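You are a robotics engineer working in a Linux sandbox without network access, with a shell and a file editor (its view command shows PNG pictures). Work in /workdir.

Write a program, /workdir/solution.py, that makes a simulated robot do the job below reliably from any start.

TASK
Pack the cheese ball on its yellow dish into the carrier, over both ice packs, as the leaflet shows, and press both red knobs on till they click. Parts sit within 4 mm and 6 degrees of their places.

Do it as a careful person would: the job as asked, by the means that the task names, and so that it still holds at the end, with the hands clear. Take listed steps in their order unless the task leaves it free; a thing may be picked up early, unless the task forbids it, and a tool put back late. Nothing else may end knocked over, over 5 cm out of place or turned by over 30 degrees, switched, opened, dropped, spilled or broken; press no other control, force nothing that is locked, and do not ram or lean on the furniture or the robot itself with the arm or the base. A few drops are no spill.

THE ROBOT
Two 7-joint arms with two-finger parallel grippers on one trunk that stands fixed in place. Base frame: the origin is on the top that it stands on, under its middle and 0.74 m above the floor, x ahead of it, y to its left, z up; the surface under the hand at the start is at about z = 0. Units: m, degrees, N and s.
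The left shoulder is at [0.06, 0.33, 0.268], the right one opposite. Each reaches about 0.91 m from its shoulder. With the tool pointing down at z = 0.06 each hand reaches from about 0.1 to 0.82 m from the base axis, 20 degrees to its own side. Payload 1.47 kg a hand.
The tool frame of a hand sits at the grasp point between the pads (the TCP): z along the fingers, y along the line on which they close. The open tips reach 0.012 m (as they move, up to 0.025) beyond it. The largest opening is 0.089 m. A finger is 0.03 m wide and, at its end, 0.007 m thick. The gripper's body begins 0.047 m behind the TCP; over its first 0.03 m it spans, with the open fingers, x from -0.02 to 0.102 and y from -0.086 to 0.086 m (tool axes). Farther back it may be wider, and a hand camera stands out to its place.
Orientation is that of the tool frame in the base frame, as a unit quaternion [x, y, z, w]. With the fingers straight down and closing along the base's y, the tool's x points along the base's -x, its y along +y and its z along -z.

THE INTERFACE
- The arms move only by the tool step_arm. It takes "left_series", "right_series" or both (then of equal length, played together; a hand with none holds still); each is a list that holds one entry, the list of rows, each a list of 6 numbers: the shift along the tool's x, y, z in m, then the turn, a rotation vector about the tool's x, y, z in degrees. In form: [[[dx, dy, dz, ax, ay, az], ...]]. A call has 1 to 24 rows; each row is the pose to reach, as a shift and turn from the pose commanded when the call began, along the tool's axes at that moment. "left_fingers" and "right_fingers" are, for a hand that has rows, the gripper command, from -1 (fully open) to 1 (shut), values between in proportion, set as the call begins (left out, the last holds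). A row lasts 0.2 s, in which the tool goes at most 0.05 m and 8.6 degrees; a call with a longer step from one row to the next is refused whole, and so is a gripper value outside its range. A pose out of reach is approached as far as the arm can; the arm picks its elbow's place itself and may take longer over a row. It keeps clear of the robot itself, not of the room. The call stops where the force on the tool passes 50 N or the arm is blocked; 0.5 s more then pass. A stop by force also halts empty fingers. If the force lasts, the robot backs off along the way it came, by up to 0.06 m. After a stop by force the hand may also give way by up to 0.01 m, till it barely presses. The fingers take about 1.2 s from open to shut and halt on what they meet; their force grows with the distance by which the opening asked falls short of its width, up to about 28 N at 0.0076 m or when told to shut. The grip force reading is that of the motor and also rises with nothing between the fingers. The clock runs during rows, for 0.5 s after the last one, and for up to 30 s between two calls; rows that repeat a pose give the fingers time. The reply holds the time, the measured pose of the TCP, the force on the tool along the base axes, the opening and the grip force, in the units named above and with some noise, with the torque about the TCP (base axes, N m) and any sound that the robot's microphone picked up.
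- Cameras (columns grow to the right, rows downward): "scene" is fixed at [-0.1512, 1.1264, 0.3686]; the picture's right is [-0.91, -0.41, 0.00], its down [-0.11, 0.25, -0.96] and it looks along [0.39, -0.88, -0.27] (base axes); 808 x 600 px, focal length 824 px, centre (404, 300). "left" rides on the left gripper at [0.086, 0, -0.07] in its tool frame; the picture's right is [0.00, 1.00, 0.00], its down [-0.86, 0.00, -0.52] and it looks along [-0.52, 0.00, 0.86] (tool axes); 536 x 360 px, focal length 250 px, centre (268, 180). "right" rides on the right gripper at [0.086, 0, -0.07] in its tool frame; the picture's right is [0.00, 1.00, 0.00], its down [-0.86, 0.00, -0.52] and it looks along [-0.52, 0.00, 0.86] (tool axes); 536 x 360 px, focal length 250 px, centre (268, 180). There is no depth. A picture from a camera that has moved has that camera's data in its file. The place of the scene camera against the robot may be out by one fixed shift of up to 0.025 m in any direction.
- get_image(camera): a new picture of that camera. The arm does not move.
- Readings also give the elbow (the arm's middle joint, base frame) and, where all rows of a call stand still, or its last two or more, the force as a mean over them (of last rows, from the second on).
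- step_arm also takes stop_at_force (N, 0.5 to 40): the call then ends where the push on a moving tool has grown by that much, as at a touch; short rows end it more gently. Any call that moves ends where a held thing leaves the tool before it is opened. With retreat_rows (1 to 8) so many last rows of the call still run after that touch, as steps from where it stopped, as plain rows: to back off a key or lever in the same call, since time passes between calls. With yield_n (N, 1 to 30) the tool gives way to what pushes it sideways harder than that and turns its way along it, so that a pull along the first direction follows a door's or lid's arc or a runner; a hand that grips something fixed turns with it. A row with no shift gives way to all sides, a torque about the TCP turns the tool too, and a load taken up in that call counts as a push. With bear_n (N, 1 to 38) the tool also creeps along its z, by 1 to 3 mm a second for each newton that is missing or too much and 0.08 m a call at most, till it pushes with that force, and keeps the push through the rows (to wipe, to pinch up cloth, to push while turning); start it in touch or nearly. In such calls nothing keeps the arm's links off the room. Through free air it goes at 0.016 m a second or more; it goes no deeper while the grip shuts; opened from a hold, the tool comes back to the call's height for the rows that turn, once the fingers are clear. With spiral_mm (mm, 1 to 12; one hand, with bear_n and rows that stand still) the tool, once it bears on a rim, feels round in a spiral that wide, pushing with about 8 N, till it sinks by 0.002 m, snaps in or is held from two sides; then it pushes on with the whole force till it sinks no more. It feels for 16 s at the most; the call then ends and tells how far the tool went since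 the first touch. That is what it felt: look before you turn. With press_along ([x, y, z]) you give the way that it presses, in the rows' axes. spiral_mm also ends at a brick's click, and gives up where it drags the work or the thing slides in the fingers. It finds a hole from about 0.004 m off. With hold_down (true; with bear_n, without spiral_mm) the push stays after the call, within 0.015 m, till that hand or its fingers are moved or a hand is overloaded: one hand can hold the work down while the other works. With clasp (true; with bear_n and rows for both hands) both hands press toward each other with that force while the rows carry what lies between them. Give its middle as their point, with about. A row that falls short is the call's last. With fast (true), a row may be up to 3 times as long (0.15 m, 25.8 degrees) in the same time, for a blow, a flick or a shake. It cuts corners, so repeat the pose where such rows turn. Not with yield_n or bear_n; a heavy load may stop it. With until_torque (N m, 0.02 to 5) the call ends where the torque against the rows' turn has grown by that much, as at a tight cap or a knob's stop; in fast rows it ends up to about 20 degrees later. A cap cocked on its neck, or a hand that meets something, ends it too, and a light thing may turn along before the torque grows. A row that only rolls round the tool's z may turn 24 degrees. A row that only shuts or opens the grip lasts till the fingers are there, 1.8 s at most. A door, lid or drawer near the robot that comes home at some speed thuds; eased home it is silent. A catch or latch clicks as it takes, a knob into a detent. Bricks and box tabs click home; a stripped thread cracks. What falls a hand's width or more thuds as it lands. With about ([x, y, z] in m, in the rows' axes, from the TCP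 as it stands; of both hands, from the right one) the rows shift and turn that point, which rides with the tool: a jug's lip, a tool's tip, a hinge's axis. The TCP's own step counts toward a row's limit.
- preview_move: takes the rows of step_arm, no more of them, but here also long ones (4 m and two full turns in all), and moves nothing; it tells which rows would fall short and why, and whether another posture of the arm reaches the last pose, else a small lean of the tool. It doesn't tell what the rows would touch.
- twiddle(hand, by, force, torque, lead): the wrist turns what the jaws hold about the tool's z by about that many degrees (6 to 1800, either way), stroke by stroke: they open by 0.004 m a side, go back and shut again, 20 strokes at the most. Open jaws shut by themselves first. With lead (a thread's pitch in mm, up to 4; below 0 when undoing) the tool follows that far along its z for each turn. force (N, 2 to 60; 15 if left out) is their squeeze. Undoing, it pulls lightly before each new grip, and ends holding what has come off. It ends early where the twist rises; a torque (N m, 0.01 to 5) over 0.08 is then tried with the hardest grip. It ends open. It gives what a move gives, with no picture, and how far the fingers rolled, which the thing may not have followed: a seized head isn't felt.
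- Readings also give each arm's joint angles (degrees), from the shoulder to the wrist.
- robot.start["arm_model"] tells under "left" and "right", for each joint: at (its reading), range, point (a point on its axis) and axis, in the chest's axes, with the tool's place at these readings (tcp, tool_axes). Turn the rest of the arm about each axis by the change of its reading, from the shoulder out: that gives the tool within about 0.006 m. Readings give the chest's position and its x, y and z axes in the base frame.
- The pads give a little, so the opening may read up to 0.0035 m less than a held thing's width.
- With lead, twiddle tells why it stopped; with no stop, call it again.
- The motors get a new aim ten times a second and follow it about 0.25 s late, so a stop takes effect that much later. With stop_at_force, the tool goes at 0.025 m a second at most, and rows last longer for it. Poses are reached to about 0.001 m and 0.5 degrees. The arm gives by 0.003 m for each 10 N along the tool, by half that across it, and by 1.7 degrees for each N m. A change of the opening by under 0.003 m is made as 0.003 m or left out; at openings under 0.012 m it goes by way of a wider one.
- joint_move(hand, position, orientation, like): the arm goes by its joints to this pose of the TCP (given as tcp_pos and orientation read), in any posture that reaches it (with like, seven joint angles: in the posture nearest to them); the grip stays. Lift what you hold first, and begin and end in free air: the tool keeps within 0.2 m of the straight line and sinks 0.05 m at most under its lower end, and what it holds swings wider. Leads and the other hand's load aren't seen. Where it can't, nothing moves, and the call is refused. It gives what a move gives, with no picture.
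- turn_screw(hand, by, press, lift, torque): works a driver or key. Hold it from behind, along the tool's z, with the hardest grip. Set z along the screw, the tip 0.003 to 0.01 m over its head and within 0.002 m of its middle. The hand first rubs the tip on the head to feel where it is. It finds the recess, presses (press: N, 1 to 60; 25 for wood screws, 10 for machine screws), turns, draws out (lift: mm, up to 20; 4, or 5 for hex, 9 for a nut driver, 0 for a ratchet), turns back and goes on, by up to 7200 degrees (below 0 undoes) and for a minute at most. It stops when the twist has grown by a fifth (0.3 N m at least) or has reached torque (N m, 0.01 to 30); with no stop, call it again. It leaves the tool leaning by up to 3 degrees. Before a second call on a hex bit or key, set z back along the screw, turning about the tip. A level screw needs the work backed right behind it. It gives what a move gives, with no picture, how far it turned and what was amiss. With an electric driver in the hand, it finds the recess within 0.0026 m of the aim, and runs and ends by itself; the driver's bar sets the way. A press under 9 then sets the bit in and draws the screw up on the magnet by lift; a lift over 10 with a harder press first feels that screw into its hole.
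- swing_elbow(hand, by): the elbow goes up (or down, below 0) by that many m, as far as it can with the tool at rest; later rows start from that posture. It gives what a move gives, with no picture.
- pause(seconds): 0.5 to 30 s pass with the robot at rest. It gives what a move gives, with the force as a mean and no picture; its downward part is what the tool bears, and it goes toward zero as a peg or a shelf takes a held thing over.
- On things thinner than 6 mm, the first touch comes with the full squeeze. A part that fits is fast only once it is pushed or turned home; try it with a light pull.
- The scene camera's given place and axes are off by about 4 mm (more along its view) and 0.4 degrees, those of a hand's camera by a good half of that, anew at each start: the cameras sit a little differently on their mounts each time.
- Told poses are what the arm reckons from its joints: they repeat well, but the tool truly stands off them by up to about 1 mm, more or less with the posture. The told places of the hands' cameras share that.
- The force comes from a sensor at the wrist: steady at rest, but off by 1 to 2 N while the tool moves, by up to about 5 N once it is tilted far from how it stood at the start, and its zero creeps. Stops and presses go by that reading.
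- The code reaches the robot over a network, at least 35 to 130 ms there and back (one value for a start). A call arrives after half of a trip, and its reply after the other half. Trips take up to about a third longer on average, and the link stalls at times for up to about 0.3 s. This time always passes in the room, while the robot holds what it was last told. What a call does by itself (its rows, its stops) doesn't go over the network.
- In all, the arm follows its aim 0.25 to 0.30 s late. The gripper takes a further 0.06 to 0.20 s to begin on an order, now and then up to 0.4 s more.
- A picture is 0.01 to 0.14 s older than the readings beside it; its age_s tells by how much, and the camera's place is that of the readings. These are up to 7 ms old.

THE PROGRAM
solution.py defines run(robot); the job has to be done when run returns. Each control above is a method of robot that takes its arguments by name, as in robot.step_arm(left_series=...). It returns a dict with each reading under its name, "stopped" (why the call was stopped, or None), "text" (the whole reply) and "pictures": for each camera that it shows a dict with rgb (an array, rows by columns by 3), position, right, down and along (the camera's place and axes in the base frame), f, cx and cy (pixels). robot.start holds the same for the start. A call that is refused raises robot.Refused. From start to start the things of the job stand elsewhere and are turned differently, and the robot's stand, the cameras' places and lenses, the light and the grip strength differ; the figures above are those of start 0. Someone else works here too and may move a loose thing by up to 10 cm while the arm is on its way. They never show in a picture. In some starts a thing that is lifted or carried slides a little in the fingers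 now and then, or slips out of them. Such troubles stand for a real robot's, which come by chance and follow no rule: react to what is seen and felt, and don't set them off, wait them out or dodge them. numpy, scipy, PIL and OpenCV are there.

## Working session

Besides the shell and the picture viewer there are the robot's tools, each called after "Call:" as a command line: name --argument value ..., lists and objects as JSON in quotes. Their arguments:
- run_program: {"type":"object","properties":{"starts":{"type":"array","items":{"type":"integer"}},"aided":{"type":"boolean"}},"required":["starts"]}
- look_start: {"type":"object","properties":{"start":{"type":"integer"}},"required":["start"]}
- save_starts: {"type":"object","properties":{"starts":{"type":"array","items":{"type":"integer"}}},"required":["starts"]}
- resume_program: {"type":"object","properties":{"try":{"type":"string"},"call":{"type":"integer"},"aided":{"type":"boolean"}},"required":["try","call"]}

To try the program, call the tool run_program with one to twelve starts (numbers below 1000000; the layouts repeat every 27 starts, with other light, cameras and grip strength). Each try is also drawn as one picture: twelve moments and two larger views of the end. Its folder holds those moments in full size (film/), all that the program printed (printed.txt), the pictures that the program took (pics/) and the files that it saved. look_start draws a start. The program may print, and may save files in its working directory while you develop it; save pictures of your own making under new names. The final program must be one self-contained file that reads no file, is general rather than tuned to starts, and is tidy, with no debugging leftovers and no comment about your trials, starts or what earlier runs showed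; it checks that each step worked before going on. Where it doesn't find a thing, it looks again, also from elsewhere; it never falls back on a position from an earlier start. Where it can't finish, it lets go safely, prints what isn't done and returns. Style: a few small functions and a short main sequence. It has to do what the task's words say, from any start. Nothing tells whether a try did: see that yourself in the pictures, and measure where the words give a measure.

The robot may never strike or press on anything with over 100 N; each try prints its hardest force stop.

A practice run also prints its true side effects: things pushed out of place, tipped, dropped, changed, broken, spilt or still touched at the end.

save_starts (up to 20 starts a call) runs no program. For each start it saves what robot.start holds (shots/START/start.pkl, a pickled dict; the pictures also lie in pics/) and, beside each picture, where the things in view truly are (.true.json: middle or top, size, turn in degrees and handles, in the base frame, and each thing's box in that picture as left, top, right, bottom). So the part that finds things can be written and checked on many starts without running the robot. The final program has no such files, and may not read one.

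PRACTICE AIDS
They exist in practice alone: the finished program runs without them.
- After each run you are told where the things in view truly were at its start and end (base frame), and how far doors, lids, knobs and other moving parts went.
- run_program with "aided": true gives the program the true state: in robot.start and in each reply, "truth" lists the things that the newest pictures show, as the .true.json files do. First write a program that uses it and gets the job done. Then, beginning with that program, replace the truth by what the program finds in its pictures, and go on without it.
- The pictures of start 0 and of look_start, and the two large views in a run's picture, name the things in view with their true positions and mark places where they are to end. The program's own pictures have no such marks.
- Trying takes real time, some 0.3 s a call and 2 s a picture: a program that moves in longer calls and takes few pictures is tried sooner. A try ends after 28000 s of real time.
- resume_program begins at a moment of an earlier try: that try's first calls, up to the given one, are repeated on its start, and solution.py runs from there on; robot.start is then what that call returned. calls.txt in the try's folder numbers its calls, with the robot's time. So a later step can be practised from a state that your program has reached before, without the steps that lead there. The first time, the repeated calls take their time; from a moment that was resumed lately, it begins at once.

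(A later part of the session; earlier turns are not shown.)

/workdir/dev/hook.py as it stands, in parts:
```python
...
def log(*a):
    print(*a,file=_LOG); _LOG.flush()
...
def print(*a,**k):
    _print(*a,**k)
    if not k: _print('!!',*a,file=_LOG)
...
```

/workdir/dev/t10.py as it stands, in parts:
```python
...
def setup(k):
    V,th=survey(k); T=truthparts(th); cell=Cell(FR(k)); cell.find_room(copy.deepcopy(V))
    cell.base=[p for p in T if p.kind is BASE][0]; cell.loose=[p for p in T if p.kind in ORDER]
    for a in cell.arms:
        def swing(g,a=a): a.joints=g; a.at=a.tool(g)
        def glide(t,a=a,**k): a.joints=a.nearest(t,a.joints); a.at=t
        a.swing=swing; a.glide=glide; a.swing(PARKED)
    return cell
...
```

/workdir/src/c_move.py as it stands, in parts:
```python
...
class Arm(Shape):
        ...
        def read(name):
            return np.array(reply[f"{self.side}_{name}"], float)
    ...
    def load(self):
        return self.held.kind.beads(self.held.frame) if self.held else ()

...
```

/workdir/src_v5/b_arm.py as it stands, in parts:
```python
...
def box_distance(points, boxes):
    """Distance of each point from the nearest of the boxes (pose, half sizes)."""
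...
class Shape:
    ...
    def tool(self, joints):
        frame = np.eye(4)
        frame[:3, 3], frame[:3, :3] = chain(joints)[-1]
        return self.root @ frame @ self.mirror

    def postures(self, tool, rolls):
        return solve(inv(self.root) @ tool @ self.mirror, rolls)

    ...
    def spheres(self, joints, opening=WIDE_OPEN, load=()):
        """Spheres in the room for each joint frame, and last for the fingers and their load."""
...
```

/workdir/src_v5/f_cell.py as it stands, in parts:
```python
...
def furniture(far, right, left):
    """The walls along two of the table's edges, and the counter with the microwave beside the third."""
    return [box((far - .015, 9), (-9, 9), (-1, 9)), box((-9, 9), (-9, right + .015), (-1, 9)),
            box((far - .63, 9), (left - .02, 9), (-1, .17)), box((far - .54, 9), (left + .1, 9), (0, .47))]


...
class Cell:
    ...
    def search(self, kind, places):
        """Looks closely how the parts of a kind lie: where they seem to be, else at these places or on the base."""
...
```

```bash
cd /workdir; awk '/===== shelf/{exit} {print}' runs/024_start237/log.txt | grep -v "join\|get_image\|SURVEY" | cut -c1-185 | tail -n +18
```

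```text
===== ice pack right cost 3.31 lean 30 x 0.047 w 0.022 goal tilt 90 open 0.051000000000000004 TO TABLE
===== ice pack right cost 3.31 lean 30 x 0.047 w 0.022 goal tilt 90 open 0.051000000000000004 TO TABLE
86 201.4 step r [-0.0046, -0.199, 0.6157] F [0.3, 0.1, 0.1] M [-0.03, 0.02, -0.01] w 0.0509 0.0 {'right_fingers': -0.146} 
89 211.5 step r [0.27, -0.2527, 0.1162] F [0.2, -0.3, 0.0] M [0.05, 0.03, -0.01] w 0.0509 0.1 {'stop_at_force': 8} 
  FIT2 ice pack share 1.00 moved [-0.4 -2.1  3.1] [ 0.1 -0.2 -0.2] err [2.1 3.7 3.3] yaw -0.3 tilt 90.1/90
92 214.3 step r [0.2717, -0.2494, 0.0872] F [0.2, -0.4, -0.3] M [0.09, 0.06, -0.02] w 0.0509 0.0  
  FIT3 ice pack share 1.00 moved [ 0.2 -0.6  0. ] [ 0.  -0.   0.1] err [2.2 3.7 3.9] yaw -0.3 tilt 90.1/90
  FIT4 ice pack share 1.00 moved [ 0.  -0.3 -0.1] [-0.   0.  -0.1] err [2.2 3.5 4.2] yaw -0.3 tilt 90.1/90
95 217.7 step r [0.2721, -0.2502, 0.0591] F [0.3, -0.3, 0.1] M [0.05, 0.04, -0.01] w 0.0509 0.1 {'stop_at_force': 8} 
96 219.6 step r [0.2722, -0.2503, 0.0592] F [0.4, 0.0, 0.3] M [0.17, 0.18, -0.03] w 0.0221 27.9 {'right_fingers': 1.0} 
99 223.4 step r [0.2725, -0.2505, 0.1188] F [0.1, -0.3, -1.8] M [0.02, -0.04, -0.02] w 0.0221 28.0  
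104 236.2 step r [0.267, -0.0615, 0.1817] F [0.2, -0.2, -1.6] M [0.01, -0.07, -0.01] w 0.0221 27.9 {'stop_at_force': 8} 
107 242.2 step r [0.2679, -0.0596, 0.1235] F [0.3, -0.3, 0.7] M [0.01, -0.04, 0.0] w 0.0221 27.8 {'stop_at_force': 5} ['stopped in row 21 (right hand): the force on the tool changed by 
  LOWER ice pack above 1.3
108 243.8 step r [0.2679, -0.0596, 0.1235] F [0.4, -0.1, 0.2] M [0.0, -0.02, 0.01] w 0.0504 0.1 {'right_fingers': -0.146} 
109 246.8 step r [0.2907, -0.0596, 0.1829] F [0.0, -0.1, 0.1] M [0.0, -0.03, 0.01] w 0.0504 0.0  
===== ice pack left cost 2.22 lean -30 x -0.026 w 0.053 goal tilt 0 open 0.075 TO TABLE
===== ice pack left cost 2.22 lean -30 x -0.026 w 0.053 goal tilt 0 open 0.075 TO TABLE
119 269.9 step l [-0.0047, 0.1991, 0.6156] F [0.0, -0.1, 0.0] M [0.01, 0.0, 0.01] w 0.0744 0.0 {'left_fingers': -0.685} 
123 282.1 step l [0.2403, -0.086, 0.1606] F [-0.3, -0.2, 0.2] M [-0.01, -0.01, 0.01] w 0.0744 0.0 {'stop_at_force': 8} 
  FIT5 ice pack share 0.56 moved [-0.  -9.8  2. ] [ 0.2 -0.  -0. ] err [-0.9 -2.4 -0.2] yaw 59.5 tilt 90.0/90
126 284.9 step l [0.2299, -0.0862, 0.1308] F [-0.1, -0.1, 0.3] M [-0.03, 0.01, 0.02] w 0.0744 0.0  
  FIT6 ice pack share 0.69 moved [-0.  -0.8  0.1] [-0. -0. -0.] err [-1.6 -2.5 -0.1] yaw 58.1 tilt 90.0/90
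  FIT7 ice pack share 0.70 moved [-0.  -0.   0.1] [-0.1  0.  -0. ] err [-1.6 -2.6 -0.1] yaw 25.6 tilt 90.0/90
129 288.3 step l [0.2298, -0.0871, 0.1009] F [-0.3, 0.2, 0.2] M [-0.03, 0.0, 0.01] w 0.0744 0.2 {'stop_at_force': 8} 
130 290.0 step l [0.2298, -0.0872, 0.1011] F [-0.2, 0.1, 0.5] M [-0.05, 0.01, 0.02] w 0.0528 26.9 {'left_fingers': 1.0} 
133 293.8 step l [0.2297, -0.0872, 0.1612] F [0.0, -0.1, -1.8] M [-0.02, 0.02, 0.04] w 0.0528 27.3  
137 305.4 step l [0.2396, -0.0855, 0.0956] F [-0.1, 0.2, -1.5] M [-0.08, 0.0, 0.01] w 0.0528 26.9 {'stop_at_force': 8} 
  SLID ice pack 1.6mm 2.1deg shot 23  [ 1.3 -0.4  1.2] after err [-0.1 -0.9  2.6] yaw -0.4 tilt 2.2/2
140 311.2 step l [0.2397, -0.0865, 0.0394] F [0.0, 0.0, -1.5] M [-0.05, 0.02, 0.03] w 0.0528 27.3 {'stop_at_force': 5} ['stopped in row 20 (left hand): the force on the tool changed by 
  LOWER ice pack above 3.1
141 312.8 step l [0.2397, -0.0865, 0.0394] F [0.2, 0.1, 0.0] M [-0.01, 0.04, 0.04] w 0.0756 0.1 {'left_fingers': -0.685} 
142 316.3 step l [0.24, -0.1247, 0.0991] F [0.0, 0.1, 0.2] M [-0.03, 0.02, 0.03] w 0.0756 0.0  
148 326.1 step l [0.4178, 0.286, 0.5848] F [0.1, 0.2, 0.1] M [-0.03, 0.0, 0.01] w 0.0888 0.0 {'left_fingers': -1.0} 
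155 332.6 step r [0.4172, -0.2854, 0.5852] F [0.1, -0.3, 0.0] M [0.03, -0.01, 0.01] w 0.0883 0.1 {'right_fingers': -1.0} 
164 348.1 step r [0.1454, 0.1467, 0.1123] F [0.4, -0.4, 0.0] M [0.05, 0.05, 0.0] w 0.0883 0.0 {'stop_at_force': 8} 
169 358.6 step r [0.1346, 0.1642, 0.1122] F [0.2, -0.2, 0.1] M [0.01, 0.02, 0.01] w 0.0883 0.0 {'stop_at_force': 8} 
175 369.7 step r [0.1049, 0.1471, 0.1121] F [0.5, -0.2, 0.2] M [0.03, 0.06, 0.01] w 0.0883 0.2 {'stop_at_force': 8} 
  IDENT ice pack [28, 29, 30] [([0.13, 0.147, 0.0], False, 'err [0.5 0.8 0.1] yaw 0.0 tilt 0.0/0')]
183 388.4 step r [0.2512, -0.069, 0.1122] F [0.3, -0.2, 0.2] M [0.02, 0.03, 0.01] w 0.0883 0.0 {'stop_at_force': 8} 
188 399.0 step r [0.2441, -0.0416, 0.1121] F [0.2, -0.3, 0.1] M [0.05, 0.02, 0.01] w 0.0883 0.1 {'stop_at_force': 8} 
193 408.2 step r [0.2244, -0.0414, 0.1117] F [0.5, -0.2, -0.1] M [0.02, 0.06, 0.01] w 0.0883 0.1 {'stop_at_force': 8} 
  IDENT ice pack [31, 32, 33] [([0.24, -0.058, 0.0], False, 'err [-0.3  0.6  0.1] yaw 0.2 tilt 0.0/0')]
===== ice pack right cost 0.11 lean 0 x -0.0 w 0.053 goal tilt 0 open 0.075 
199 418.3 step r [0.4173, -0.2855, 0.5846] F [0.3, -0.3, -0.2] M [0.02, 0.01, 0.01] w 0.0756 0.1 {'right_fingers': -0.685} 
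202 428.1 step r [0.2396, -0.0587, 0.092] F [0.5, -0.2, 0.0] M [0.03, 0.06, 0.01] w 0.0756 0.1 {'stop_at_force': 8} 
  FIT8 ice pack share 1.00 moved [-1.5  2.9  0.1] [ 0.  -0.   0.2] err [2.6 2.1 0.2] yaw 0.4 tilt 0.0/0
205 430.9 step r [0.2429, -0.0566, 0.0607] F [0.2, -0.1, -0.1] M [0.0, 0.02, 0.01] w 0.0756 0.1  
  FIT9 ice pack share 0.98 moved [-0.3  0.2  0.1] [ 0. -0.  0.] err [2.9 2.4 0.2] yaw 0.4 tilt 0.0/0
  FIT10 ice pack share 0.98 moved [-0.1  0.   0.1] [ 0. -0. -0.] err [2.9 2.5 0.3] yaw 0.4 tilt 0.0/0
208 434.3 step r [0.2426, -0.0569, 0.0314] F [0.5, -0.2, 0.0] M [0.02, 0.05, 0.02] w 0.0756 0.0 {'stop_at_force': 8} 
209 436.2 step r [0.2424, -0.0569, 0.0315] F [0.1, -1.0, 2.7] M [-0.22, 0.17, 0.01] w 0.0528 27.0 {'right_fingers': 1.0} 
212 440.0 step r [0.2424, -0.0563, 0.0914] F [0.3, -0.2, -1.9] M [0.03, 0.01, 0.01] w 0.0528 27.6  
215 449.6 step r [0.4628, -0.1654, 0.0965] F [0.2, -0.5, -1.7] M [0.07, 0.0, 0.03] w 0.0528 27.8 {'stop_at_force': 8} 
  SLID ice pack 9.4mm 0.7deg shot 37 TRUE [-0.8 -0.3  9.1] after err [0.7 2.7 0.4] yaw 0.4 tilt 0.8/1
  SLID ice pack 9.4mm 0.8deg shot 38 TRUE [-0.8 -0.3  9. ] after err [0.7 2.7 0.3] yaw 0.4 tilt 0.8/1
  FIT11 ice pack held share 0.83 moved [ 0.1  0.1 -0.6] [0.  0.1 0. ] err [ 0.8  2.6 -0.3] yaw 0.4 tilt 0.9/1
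  FIT11 base share 0.82 moved [4.8 0.6 0.2] [-0.   0.   0.4] err [ 1.2  2.3 -0.3] yaw 0.6 tilt 0.0/0
220 455.7 step r [0.4585, -0.2027, 0.0762] F [0.4, -0.4, -1.6] M [0.05, 0.03, 0.02] w 0.0528 27.8 {'stop_at_force': 5} 
  SLID ice pack 9.2mm 0.7deg shot 39 TRUE [-0.7 -0.2  9. ] after err [0.7 2.7 0.5] yaw 0.3 tilt 0.3/0
  FIT12 ice pack held share 0.89 moved [ 0.   0.1 -0.4] [ 0. -0.  0.] err [0.7 2.7 0. ] yaw 0.3 tilt 0.3/0
  FIT12 base share 0.93 moved [-1.6  0.1  0.2] [ 0.  -0.  -0.5] err [ 1.   0.8 -0.1] yaw 0.1 tilt 0.0/0
  FIT13 ice pack held share 0.89 moved [-0.1  0.1 -0.4] [ 0.  0. -0.] err [ 0.8  2.8 -0.3] yaw 0.3 tilt 0.3/0
  FIT13 base share 0.82 moved [ 1.7 -0.   0.2] [-0.   0.   0.3] err [1.1 2.5 0. ] yaw 0.4 tilt 0.0/0
223 461.5 step r [0.4593, -0.2028, 0.0455] F [0.4, -0.2, -1.2] M [0.11, 0.02, 0.02] w 0.0528 28.0 {'stop_at_force': 5} ['stopped in row 20 (right hand): the force on the tool changed by
  LOWER ice pack above -0.9
224 462.7 step r [0.4588, -0.2029, 0.0453] F [-1.0, -0.4, -0.5] M [0.04, 0.08, 0.01] w 0.0571 0.1 {'right_fingers': -0.303} 
225 466.3 step r [0.4607, -0.1585, 0.1057] F [0.4, -0.4, -0.3] M [0.05, 0.03, 0.01] w 0.0576 0.2  
  FIT14 ice pack share 0.96 moved [ 0.6  2.8 -1. ] [-0.1 -0.1 -0. ] err [ 1.9  1.7 -0.4] yaw 0.4 tilt 0.1/0
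  FIT14 base share 0.79 moved [-0.2 -3.2  0.1] [-0.  -0.   0.1] err [1.3 2.1 0.1] yaw 0.5 tilt 0.0/0
237 478.9 step r [0.4173, -0.2852, 0.5847] F [0.5, -0.2, -0.3] M [0.01, 0.04, 0.0] w 0.0883 0.0 {'right_fingers': -1.0} 
246 495.3 step r [0.1445, 0.146, 0.1125] F [0.6, -0.1, -0.1] M [0.01, 0.07, 0.01] w 0.0883 0.2 {'stop_at_force': 8} 
251 505.0 step r [0.1347, 0.1634, 0.1126] F [0.3, -0.2, 0.0] M [0.02, 0.01, 0.01] w 0.0883 0.1 {'stop_at_force': 8} 
257 516.1 step r [0.1047, 0.1456, 0.1122] F [0.4, -0.2, 0.1] M [0.02, 0.04, 0.01] w 0.0883 0.0 {'stop_at_force': 8} 
  IDENT ice pack [45, 46, 47] [([0.131, 0.147, 0.0], False, 'err [0.6 0.9 0.1] yaw 0.1 tilt 0.0/0')]
===== ice pack right cost 0.54 lean 0 x -0.015 w 0.053 goal tilt 0 open 0.075 
263 527.9 step r [0.4174, -0.2847, 0.5845] F [0.2, -0.1, 0.0] M [0.0, 0.0, 0.0] w 0.0744 0.1 {'right_fingers': -0.685} 
266 537.4 step r [0.1338, 0.1626, 0.0914] F [0.3, 0.1, 0.2] M [-0.02, 0.03, 0.01] w 0.0744 0.0 {'stop_at_force': 8} 
  FIT15 ice pack share 1.00 moved [-1.6  2.8  0.1] [-0.  -0.   0.1] err [3.8 1.7 0.2] yaw 0.1 tilt 0.0/0
269 540.2 step r [0.1375, 0.1615, 0.0611] F [0.2, 0.0, -0.3] M [0.0, 0.01, 0.0] w 0.0744 0.1  
  FIT16 ice pack share 0.97 moved [0.4 0.3 0.1] [ 0. -0. -0.] err [3.9 1.3 0.3] yaw 0.1 tilt 0.0/0
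  FIT17 ice pack share 0.97 moved [0.1 0.1 0.1] [ 0.  0. -0.] err [4.  1.2 0.3] yaw 0.1 tilt 0.0/0
272 543.7 step r [0.1376, 0.1616, 0.0313] F [0.3, -0.1, 0.0] M [0.01, 0.03, 0.0] w 0.0744 0.1 {'stop_at_force': 8} 
273 546.2 step r [0.138, 0.1623, 0.032] F [1.2, 0.0, 5.1] M [-0.03, 0.15, -0.03] w 0.0533 27.0 {'right_fingers': 1.0} 
276 550.9 step r [0.139, 0.1622, 0.0911] F [0.4, 0.0, -1.6] M [0.02, 0.03, 0.0] w 0.0533 27.7  
279 560.1 step r [0.3799, -0.2657, 0.0967] F [0.3, 0.0, -1.8] M [-0.04, 0.03, 0.01] w 0.0533 27.7 {'stop_at_force': 8} 
  FIT18 ice pack held share 0.78 moved [ 0.   0.1 -0.7] [0.  0.1 0. ] err [ 0.4 -1.2  0.4] yaw 0.0 tilt 0.2/0
  FIT18 base share 0.84 moved [0.5 1.2 0.2] [-0.   0.   0.2] err [-0.1 -2.2 -0.3] yaw 0.5 tilt 0.0/0
284 566.4 step r [0.3808, -0.2209, 0.0664] F [0.2, -0.1, -2.0] M [-0.02, 0.01, 0.01] w 0.0528 27.2 {'stop_at_force': 5} 
  SLID ice pack 3.6mm 3.8deg shot 53 TRUE [ 1.7 -0.3  3.6] after err [ 0.1 -0.9  1.3] yaw 0.6 tilt 3.7/4
  FIT19 ice pack held share 0.80 moved [ 0.4  0.1 -1.1] [0.  0.2 0. ] err [-0.  -0.6  0.2] yaw 0.6 tilt 3.8/4
  FIT19 base share 1.00 moved [0.7 0.1 0.3] [-0.   0.  -0.2] err [-0.2 -1.6  0. ] yaw 0.2 tilt 0.0/0
  FIT20 ice pack held share 0.81 moved [ 0.2  0.1 -0.4] [ 0.  -0.1 -0. ] err [-0.1 -0.4 -0.2] yaw 0.6 tilt 3.8/4
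  FIT20 base share 0.75 moved [-0.4 -0.   0.2] [ 0.  -0.   0.1] err [-0.2 -1.9  0.2] yaw 0.3 tilt 0.0/0
287 572.3 step r [0.3807, -0.2224, 0.0398] F [0.6, -0.6, -1.7] M [0.04, 0.08, 0.01] w 0.0528 27.2 {'stop_at_force': 5} ['stopped in row 20 (right hand): the force on the tool changed by
  LOWER ice pack above -0.5
288 573.5 step r [0.3815, -0.2224, 0.0397] F [2.5, 0.3, 0.2] M [-0.01, 0.06, -0.01] w 0.0571 0.1 {'right_fingers': -0.303} 
289 577.1 step r [0.3787, -0.2678, 0.0989] F [0.6, -0.1, -0.4] M [0.0, 0.07, 0.0] w 0.0576 0.1  
  FIT21 ice pack share 0.96 moved [-0.2  3.3 -0.4] [ 0.  -0.1 -0.4] err [-0.5 -0.8  0.3] yaw -0.0 tilt 0.1/0
  FIT21 base share 0.85 moved [-0.6  3.7  0.1] [ 0.   0.  -0.3] err [-0.9 -2.4  0.3] yaw -0.0 tilt 0.0/0
301 589.8 step r [0.4176, -0.2854, 0.5845] F [0.5, -0.1, -0.5] M [-0.03, 0.05, -0.01] w 0.0883 0.2 {'right_fingers': -1.0} 
```

Call:
resume_program --try "020_start218" --call 35 --aided true

```text
start 218: the program ran to its end; ended at 2600 s after 1163 calls; force stops 0; side effects: pressed on microwave with the arm or base; picture: runs/025_start218/film.png
truly, at the start (base frame, m): carrier base middle [0.287, -0.138, 0.031], turned -171.0 degrees; ice pack middle [0.2, 0.087, 0.011], turned -97.0 degrees; ice pack middle [0.057, 0.151, 0.011], turned 124.0 degrees; carrier shelf middle [0.397, -0.437, 0.018], turned -86.0 degrees; cheese ball dish middle [0.237, -0.444, 0.047], turned -90.0 degrees; carrier dome middle [0.357, 0.14, 0.068], turned 87.0 degrees; locking knob middle [0.191, -0.584, 0.011], turned 14.0 degrees; locking knob middle [0.118, -0.425, 0.011], turned -20.0 degrees; leaflet middle [0.586, -0.154, 0.133], turned -90.0 degrees
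truly, at the end (base frame, m): carrier base middle [0.287, -0.143, 0.031], turned -172.0 degrees; ice pack middle [0.292, -0.184, 0.016], turned 8.0 degrees; ice pack middle [0.52, 0.224, 0.011], turned 88.0 degrees; carrier shelf middle [0.397, -0.437, 0.018], turned -86.0 degrees; cheese ball dish middle [0.237, -0.444, 0.047], turned -90.0 degrees; carrier dome middle [0.36, 0.152, 0.068], turned 86.0 degrees; locking knob middle [0.191, -0.584, 0.011], turned 14.0 degrees; locking knob middle [0.118, -0.425, 0.011], turned -20.0 degrees
truly, parts that move: microwave start button slides from 0 (shut) to 2 (open) mm: -0 at the start, -0 to -0 on the way, -0 at the end; microwave stop button slides from 0 (shut) to 2 (open) mm: -0 at the start, -0 to -0 on the way, -0 at the end
Trying again: the ice pack is not where it was.
Trying again: the ice pack slipped out of the fingers.
Trying again: the fingers missed the ice pack.
Trying again: the ice pack slipped out of the fingers.
Trying again: the fingers missed the ice pack.
Trying again: the ice pack slipped out of the fingers.
Trying again: the fingers missed the ice pack.
Trying again: the fingers missed the ice pack.
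Trying again: the fingers missed the ice pack.
Giving up: the ice pack could not be packed. Not packed: ice pack, shelf, dish, dome, knob, knob.
```

```bash
cd /workdir; grep -n "=====\|!!\|IDENT\|LOWER\|SLID" runs/025_start218/log.txt | cut -c1-175 | uniq -f1 | head -90
```

```text
18:===== ice pack left cost 3.11 lean 0 x -0.035 w 0.053 goal tilt 0 open 0.075 
26:!! Trying again: the ice pack is not where it was.
58:  IDENT ice pack [9, 10, 11] [([0.198, 0.088, -0.0], False, 'err [-1.1  1.1 -0.1] yaw 0.1 tilt 0.0/0')]
76:  IDENT ice pack [12, 13, 14] [([0.292, -0.006, 0.021], False, 'err [ 0.5  2.6 -3.9] yaw -0.0 tilt 180.0/173')]
83:===== ice pack left cost 2.91 lean 40 x 0.014 w 0.053 goal tilt 0 open 0.075 
108:  SLID ice pack 6.0mm 0.5deg shot 18 TRUE [-1.4 -0.2  3.1] after err [ 2.8  0.7 -3.4] yaw -0.2 tilt 0.4/2
110:  SLID ice pack 5.9mm 0.5deg shot 19 TRUE [-1.4 -0.2  3.1] after err [ 2.8  0.7 -3.4] yaw -0.2 tilt 0.4/2
115:  SLID ice pack 4.6mm 0.1deg shot 20 TRUE [-1.4  0.1  3.6] after err [ 3.5  0.3 -1.6] yaw -0.2 tilt 0.6/2
122:!! Trying again: the ice pack slipped out of the fingers.
155:  IDENT ice pack [25, 26, 27] [([0.291, -0.008, 0.021], False, 'err [ 0.3  0.9 -3.8] yaw -0.0 tilt 180.0/173')]
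173:  IDENT ice pack [28, 29, 30] [([0.292, -0.184, 0.0], False, 'err [-0.2 -0.3 -4.9] yaw 0.1 tilt 0.0/0')]
180:===== ice pack left cost 9.2 lean 20 x 0.043 w 0.053 goal tilt 0 open 0.057999999999999996 TO TABLE
196:!! Trying again: the fingers missed the ice pack.
228:  IDENT ice pack [37, 38, 39] [([0.292, -0.008, 0.021], False, 'err [ 0.5  1.1 -3.8] yaw -0.0 tilt 180.0/173')]
245:  IDENT ice pack [40, 41, 42] [([0.292, -0.184, 0.0], False, 'err [-0.4 -0.4 -4.9] yaw 0.2 tilt 0.0/0')]
252:===== ice pack left cost 5.08 lean 170 x -0.059 w 0.053 goal tilt 180 open 0.075 TO TABLE
275:  LOWER ice pack above 0.1
310:  IDENT ice pack [51, 52, 53] [([0.521, 0.224, 0.021], False, '')]
317:===== ice pack left cost 3.92 lean -170 x 0.059 w 0.053 goal tilt 180 open 0.075 TO TABLE
338:!! Trying again: the ice pack slipped out of the fingers.
380:  IDENT ice pack [63, 64, 65] [([0.525, 0.211, 0.021], False, 'err [-0.4 -0.  -0.8] yaw -0.3 tilt 180.0/180')]
387:===== ice pack left cost 3.59 lean 170 x -0.059 w 0.053 goal tilt 180 open 0.075 TO TABLE
409:  LOWER ice pack above 3.2
453:  IDENT ice pack [76, 77, 78] [([0.523, 0.232, 0.021], False, 'err [ 0.3  0.6 -0.8] yaw -0.3 tilt 180.0/180')]
460:===== ice pack left cost 3.78 lean -170 x 0.059 w 0.053 goal tilt 180 open 0.075 TO TABLE
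482:  SLID ice pack 7.0mm 1.6deg shot 82 TRUE [-2.3 -0.1  6.3] after err [2.2 7.  3.5] yaw 1.5 tilt 179.0/174
484:  LOWER ice pack above 1.8
528:  IDENT ice pack [89, 90, 91] [([0.522, 0.218, 0.021], False, '')]
535:===== ice pack left cost 4.6 lean 170 x -0.059 w 0.053 goal tilt 180 open 0.075 TO TABLE
558:  LOWER ice pack above 4.9
602:  IDENT ice pack [102, 103, 104] [([0.522, 0.232, 0.021], False, 'err [ 0.4 -0.  -0.8] yaw 0.5 tilt 180.0/180')]
609:===== ice pack left cost 3.56 lean -170 x 0.059 w 0.053 goal tilt 180 open 0.075 TO TABLE
630:  LOWER ice pack above 5.2
674:  IDENT ice pack [115, 116, 117] [([0.524, 0.224, 0.021], False, 'err [-0.3  0.6 -0.8] yaw 0.2 tilt 180.0/180')]
681:===== ice pack left cost 4.33 lean -170 x 0.059 w 0.053 goal tilt 180 open 0.075 TO TABLE
705:  LOWER ice pack above 5.7
750:  IDENT ice pack [128, 129, 130] [([0.524, 0.222, 0.021], False, 'err [ 0.4 -0.1 -0.8] yaw 0.3 tilt 180.0/180')]
757:===== ice pack left cost 4.36 lean -170 x 0.059 w 0.053 goal tilt 180 open 0.075 TO TABLE
781:  LOWER ice pack above -0.4
826:  IDENT ice pack [141, 142, 143] [([0.52, 0.216, 0.021], False, '')]
833:===== ice pack left cost 4.77 lean -170 x 0.059 w 0.053 goal tilt 180 open 0.075 TO TABLE
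849:!! Trying again: the fingers missed the ice pack.
892:  IDENT ice pack [152, 153, 154] [([0.52, 0.216, 0.021], False, '')]
899:===== ice pack left cost 4.77 lean 170 x -0.059 w 0.053 goal tilt 180 open 0.075 TO TABLE
921:!! Trying again: the ice pack slipped out of the fingers.
963:  IDENT ice pack [164, 165, 166] [([0.52, 0.224, 0.021], False, 'err [-0.4 -0.2 -0.8] yaw 0.3 tilt 180.0/180')]
970:===== ice pack left cost 4.28 lean -170 x 0.059 w 0.053 goal tilt 180 open 0.075 TO TABLE
986:!! Trying again: the fingers missed the ice pack.
1029:  IDENT ice pack [175, 176, 177] [([0.52, 0.224, 0.021], False, 'err [-0.1 -0.  -0.8] yaw 0.2 tilt 180.0/180')]
1036:===== ice pack left cost 4.28 lean -170 x 0.059 w 0.053 goal tilt 180 open 0.075 TO TABLE
1052:!! Trying again: the fingers missed the ice pack.
1096:  IDENT ice pack [186, 187, 188] [([0.52, 0.224, 0.021], False, 'err [-0.3 -0.2 -0.8] yaw 0.3 tilt 180.0/180')]
1103:===== ice pack left cost 4.28 lean -170 x 0.059 w 0.053 goal tilt 180 open 0.075 TO TABLE
1119:!! Trying again: the fingers missed the ice pack.
1120:!! Giving up: the ice pack could not be packed. Not packed: ice pack, shelf, dish, dome, knob, knob.
```

```bash
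cd /workdir; grep -n "SURVEY" runs/025_start218/log.txt | head -1 | cut -c1-400; sed -n 833,850p runs/025_start218/log.txt | cut -c1-260; python - <<'E'
import re,numpy as np
for i,l in enumerate(open('/workdir/runs/025_start218/log.txt')):
    m=re.search(r"F \[(.*?)\]",l)
    if m and np.linalg.norm(eval(m.group(1)))>4: print(i+1,l[:200].strip())
E
```

```text
12:  SURVEY [('base', 0.287, -0.145, 8), ('ice pack', 0.289, -0.011, 174), ('ice pack', 0.333, -0.065, 86), ('shelf', 0.399, -0.439, 94), ('dish', 0.238, -0.448, 89), ('dome', 0.36, 0.152, 86), ('knob', 0.119, -0.429, 0), ('knob', 0.191, -0.589, 0)] [ 0.684 -0.74   0.44 ]
===== ice pack left cost 4.77 lean -170 x 0.059 w 0.053 goal tilt 180 open 0.075 TO TABLE
===== ice pack left cost 4.77 lean -170 x 0.059 w 0.053 goal tilt 180 open 0.075 TO TABLE
865 1975.1 step l [-0.0047, 0.1989, 0.616] F [0.0, 0.6, 0.5] M [-0.09, 0.0, -0.01] w 0.0744 0.1 {'left_fingers': -0.685} 
866 1977.2 join l [0.1587, 0.0087, 0.4852] q [21, -8, 48, 77, 0, 123, -29] 0.8 de 1 F [-0.3, 0.8, 0.4]  
867 1979.1 join l [0.4047, 0.0662, 0.3239] q [-21, 1, 58, 99, 0, 91, -57] 13.1 de 1 F [-0.3, 0.3, 0.9]  
868 1981.3 join l [0.5199, 0.2754, 0.2112] q [-88, 12, 94, 121, -3, 59, -82] 3.4 de 15 F [-0.6, 0.6, 0.5]  
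869 1986.8 step l [0.5207, 0.2744, 0.0936] F [-0.4, 0.6, 0.9] M [-0.06, -0.06, 0.01] w 0.0744 0.0 {'stop_at_force': 8} 
871 get_image left shot 144
  FIT34 ice pack share 1.00 moved [ 3.2 -0.4  0. ] [ 0. -0.  0.] 
872 1989.9 step l [0.5229, 0.2769, 0.0719] F [-0.5, 0.6, 0.6] M [-0.06, -0.08, 0.01] w 0.0744 0.0  ['the left forearm leant on something, up to 51 N', 'stopped in row 5 (left hand): the arm was blocked (forearm on something outside); the commanded pose is now 
874 get_image left shot 145
  FIT35 ice pack share 0.99 moved [ 0.1 -0.1  0. ] [ 0.  -0.  -0.1] 
  FIT36 ice pack share 0.99 moved [ 0.1 -0.1  0. ] [ 0. -0.  0.] 
875 1992.5 step l [0.5238, 0.277, 0.0704] F [-0.5, 0.6, 0.6] M [-0.05, -0.07, 0.02] w 0.0744 0.0 {'stop_at_force': 8} ['the left forearm leant on something, up to 57 N', 'stopped in row 4 (left hand): the arm was blocked (forearm on something outside); the com
876 1993.5 step l [0.524, 0.277, 0.0706] F [-0.4, 0.5, 0.7] M [-0.04, -0.06, 0.02] w 0.0744 0.0 {'left_fingers': -0.685} ['the left forearm leant on something, up to 13 N']
877 1994.8 step l [0.5203, 0.2793, 0.0929] F [-0.5, 0.7, 0.7] M [-0.06, -0.07, 0.01] w 0.0744 0.1  ['the left forearm leant on something, up to 7 N']
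!! Trying again: the fingers missed the ice pack.
878 1996.5 join l [0.5206, 0.2795, 0.2095] q [-85, 23, 94, 121, -15, 60, -73] 1.1 de 5 F [-0.5, 0.4, 0.7]  
```

View /workdir/runs/025_start218/film.png

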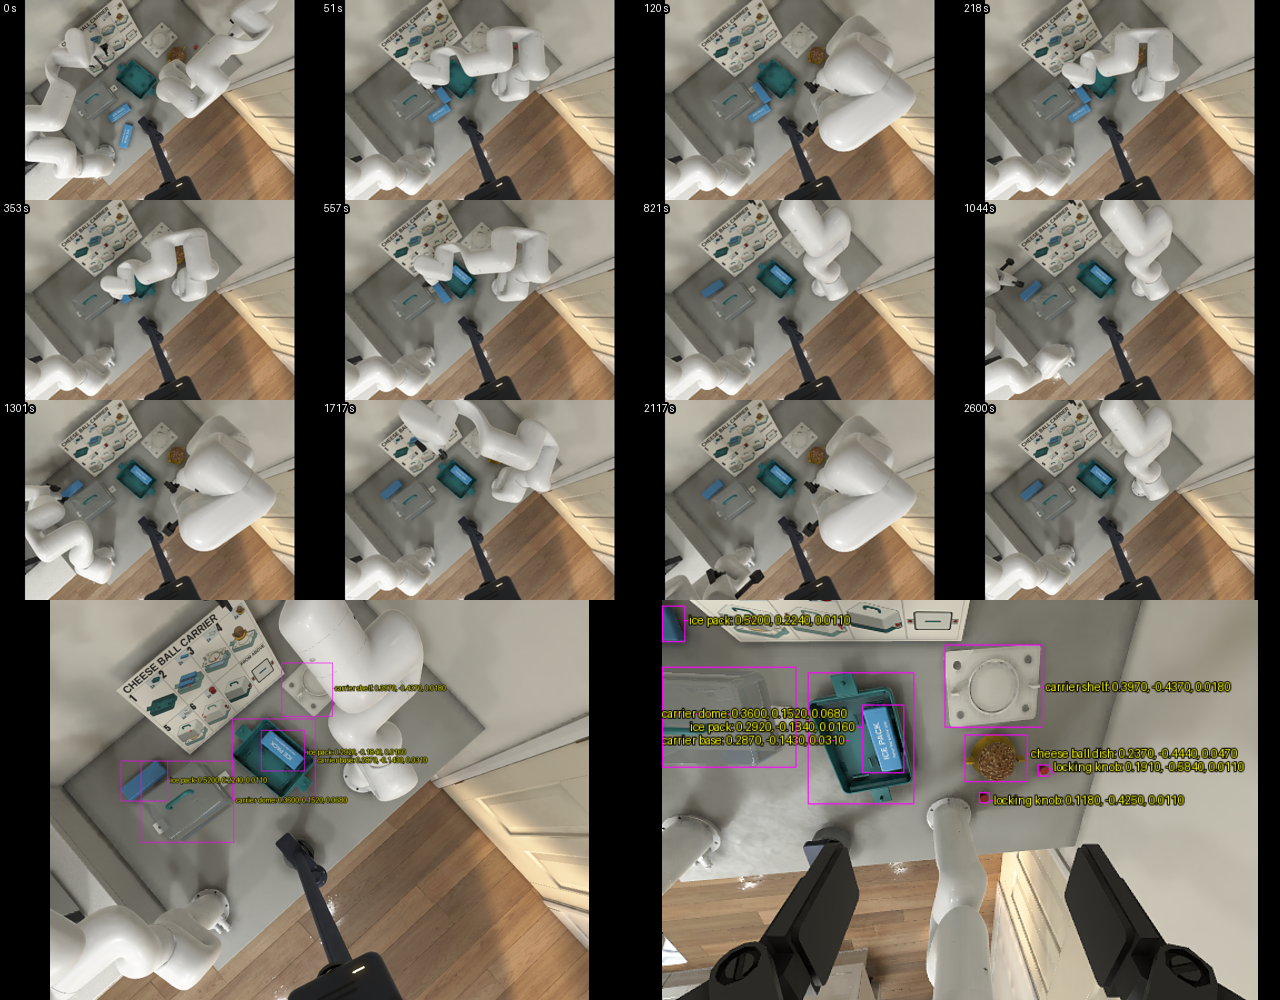

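```bash
cd /workdir; cat > dev/tmp.py <<'E'
import os; os.environ['MODE']='x'
exec(open('dev/t10.py').read().split("if __name__")[0])
S,F=pickle.load(open('runs/025_start218/shots.pkl','rb'))
cell=setup(218%27); print(cell.edges); arm=cell.arms[0]
room=furniture(.684,-.74,.44)
for i in (144,145):
    q=np.array(S[i]['rd']['left_joint angles'],float); print(q,S[i]['rd']['left_elbow'])
    for j,g in enumerate(arm.spheres(q)):
        d=box_distance(g[:,:3],room[3:])-g[:,3]; k=d.argmin(); print('  ',j,g[k],round(d[k],3))
print('planned')
q=np.array([-88,12,94,121,-3,59,-82.]); t=arm.tool(q)
for z in (.21,.15,.093,.07,.033):
    tt=t.copy(); tt[2,3]=z; P=arm.postures(tt,[-82.]).reshape(-1,7); P=P[np.nanargmin(np.linalg.norm(P-q,axis=1))]
    g=np.vstack(arm.spheres(P)[1:]); print(z,P.round(),(box_distance(g[:,:3],room[3:])-g[:,3]).min().round(3))
E
python dev/tmp.py; grep -l "leant\|blocked" runs/0{13,14,16,17,20,22,23,24}*/log.txt; grep -h "microwave" -A0 shots/2/pics/000_scene.true.json | head -3; python - <<'E'
import json,glob
seen=set()
for f in glob.glob('/workdir/shots/2/pics/*.true.json')+glob.glob('/workdir/shots/10/pics/*.true.json'):
    for t in json.load(open(f))['things']:
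        if 'micro' in t['name'] or 'leaf' in t['name']: print(f[15:20],{k:v for k,v in t.items() if k!='box'})
E
```

```text
(np.float64(0.6920000000000001), np.float64(-0.74), np.float64(0.44000000000000006))
[-59.9  23.1  64.5 128.8 -16.2  41.5 -75.2] [0.169, 0.424, 0.529]
   0 [0.06  0.33  0.268 0.05 ] 0.176
   1 [0.084 0.371 0.378 0.048] 0.132
   2 [0.173 0.498 0.5   0.046] 0.006
   3 [0.173 0.498 0.5   0.042] 0.01
   4 [0.418 0.414 0.373 0.035] 0.091
   5 [0.458 0.375 0.327 0.041] 0.124
   6 [0.506 0.296 0.217 0.039] 0.205
   7 [0.465 0.289 0.132 0.008] 0.243
[-55.8  25.3  59.6 129.4 -20.3  38.  -73.3] [0.181, 0.4279, 0.522]
   0 [0.06  0.33  0.268 0.05 ] 0.176
   1 [0.089 0.372 0.377 0.048] 0.129
   2 [0.183 0.502 0.492 0.046] -0.002
   3 [0.183 0.502 0.492 0.042] 0.002
   4 [0.424 0.417 0.354 0.035] 0.088
   5 [0.46  0.377 0.305 0.041] 0.122
   6 [0.507 0.297 0.195 0.039] 0.204
   7 [0.467 0.292 0.11  0.008] 0.24
planned
0.21 [-88.  12.  94. 121.  -3.  59. -82.] 0.059
0.15 [-69.  14.  74. 126.  -5.  49. -82.] 0.05
0.093 [-50.  17.  54. 129.  -6.  40. -82.] 0.042
0.07 [-43.  19.  47. 130.  -7.  37. -82.] 0.038
0.033 [-35.  23.  37. 131.  -8.  31. -82.] 0.033
runs/023_start220/log.txt
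2/pic {'name': 'leaflet', 'centre': [0.586, -0.154, 0.133], 'size': [0.42, 0.193, 0.265], 'yaw': -90.0, 'tilt': 0, 'foot_top_z': [0.0, 0.265]}
2/pic {'name': 'leaflet', 'centre': [0.586, -0.154, 0.133], 'size': [0.42, 0.193, 0.265], 'yaw': -90.0, 'tilt': 0, 'foot_top_z': [0.0, 0.265]}
2/pic {'name': 'leaflet', 'centre': [0.586, -0.154, 0.133], 'size': [0.42, 0.193, 0.265], 'yaw': -90.0, 'tilt': 0, 'foot_top_z': [0.0, 0.265]}
10/pi {'name': 'leaflet', 'centre': [0.641, -0.175, 0.133], 'size': [0.42, 0.193, 0.265], 'yaw': -89.0, 'tilt': 0, 'foot_top_z': [0.0, 0.265]}
10/pi {'name': 'leaflet', 'centre': [0.641, -0.175, 0.133], 'size': [0.42, 0.193, 0.265], 'yaw': -89.0, 'tilt': 0, 'foot_top_z': [0.0, 0.265]}
10/pi {'name': 'leaflet', 'centre': [0.641, -0.175, 0.133], 'size': [0.42, 0.193, 0.265], 'yaw': -89.0, 'tilt': 0, 'foot_top_z': [0.0, 0.265]}
```

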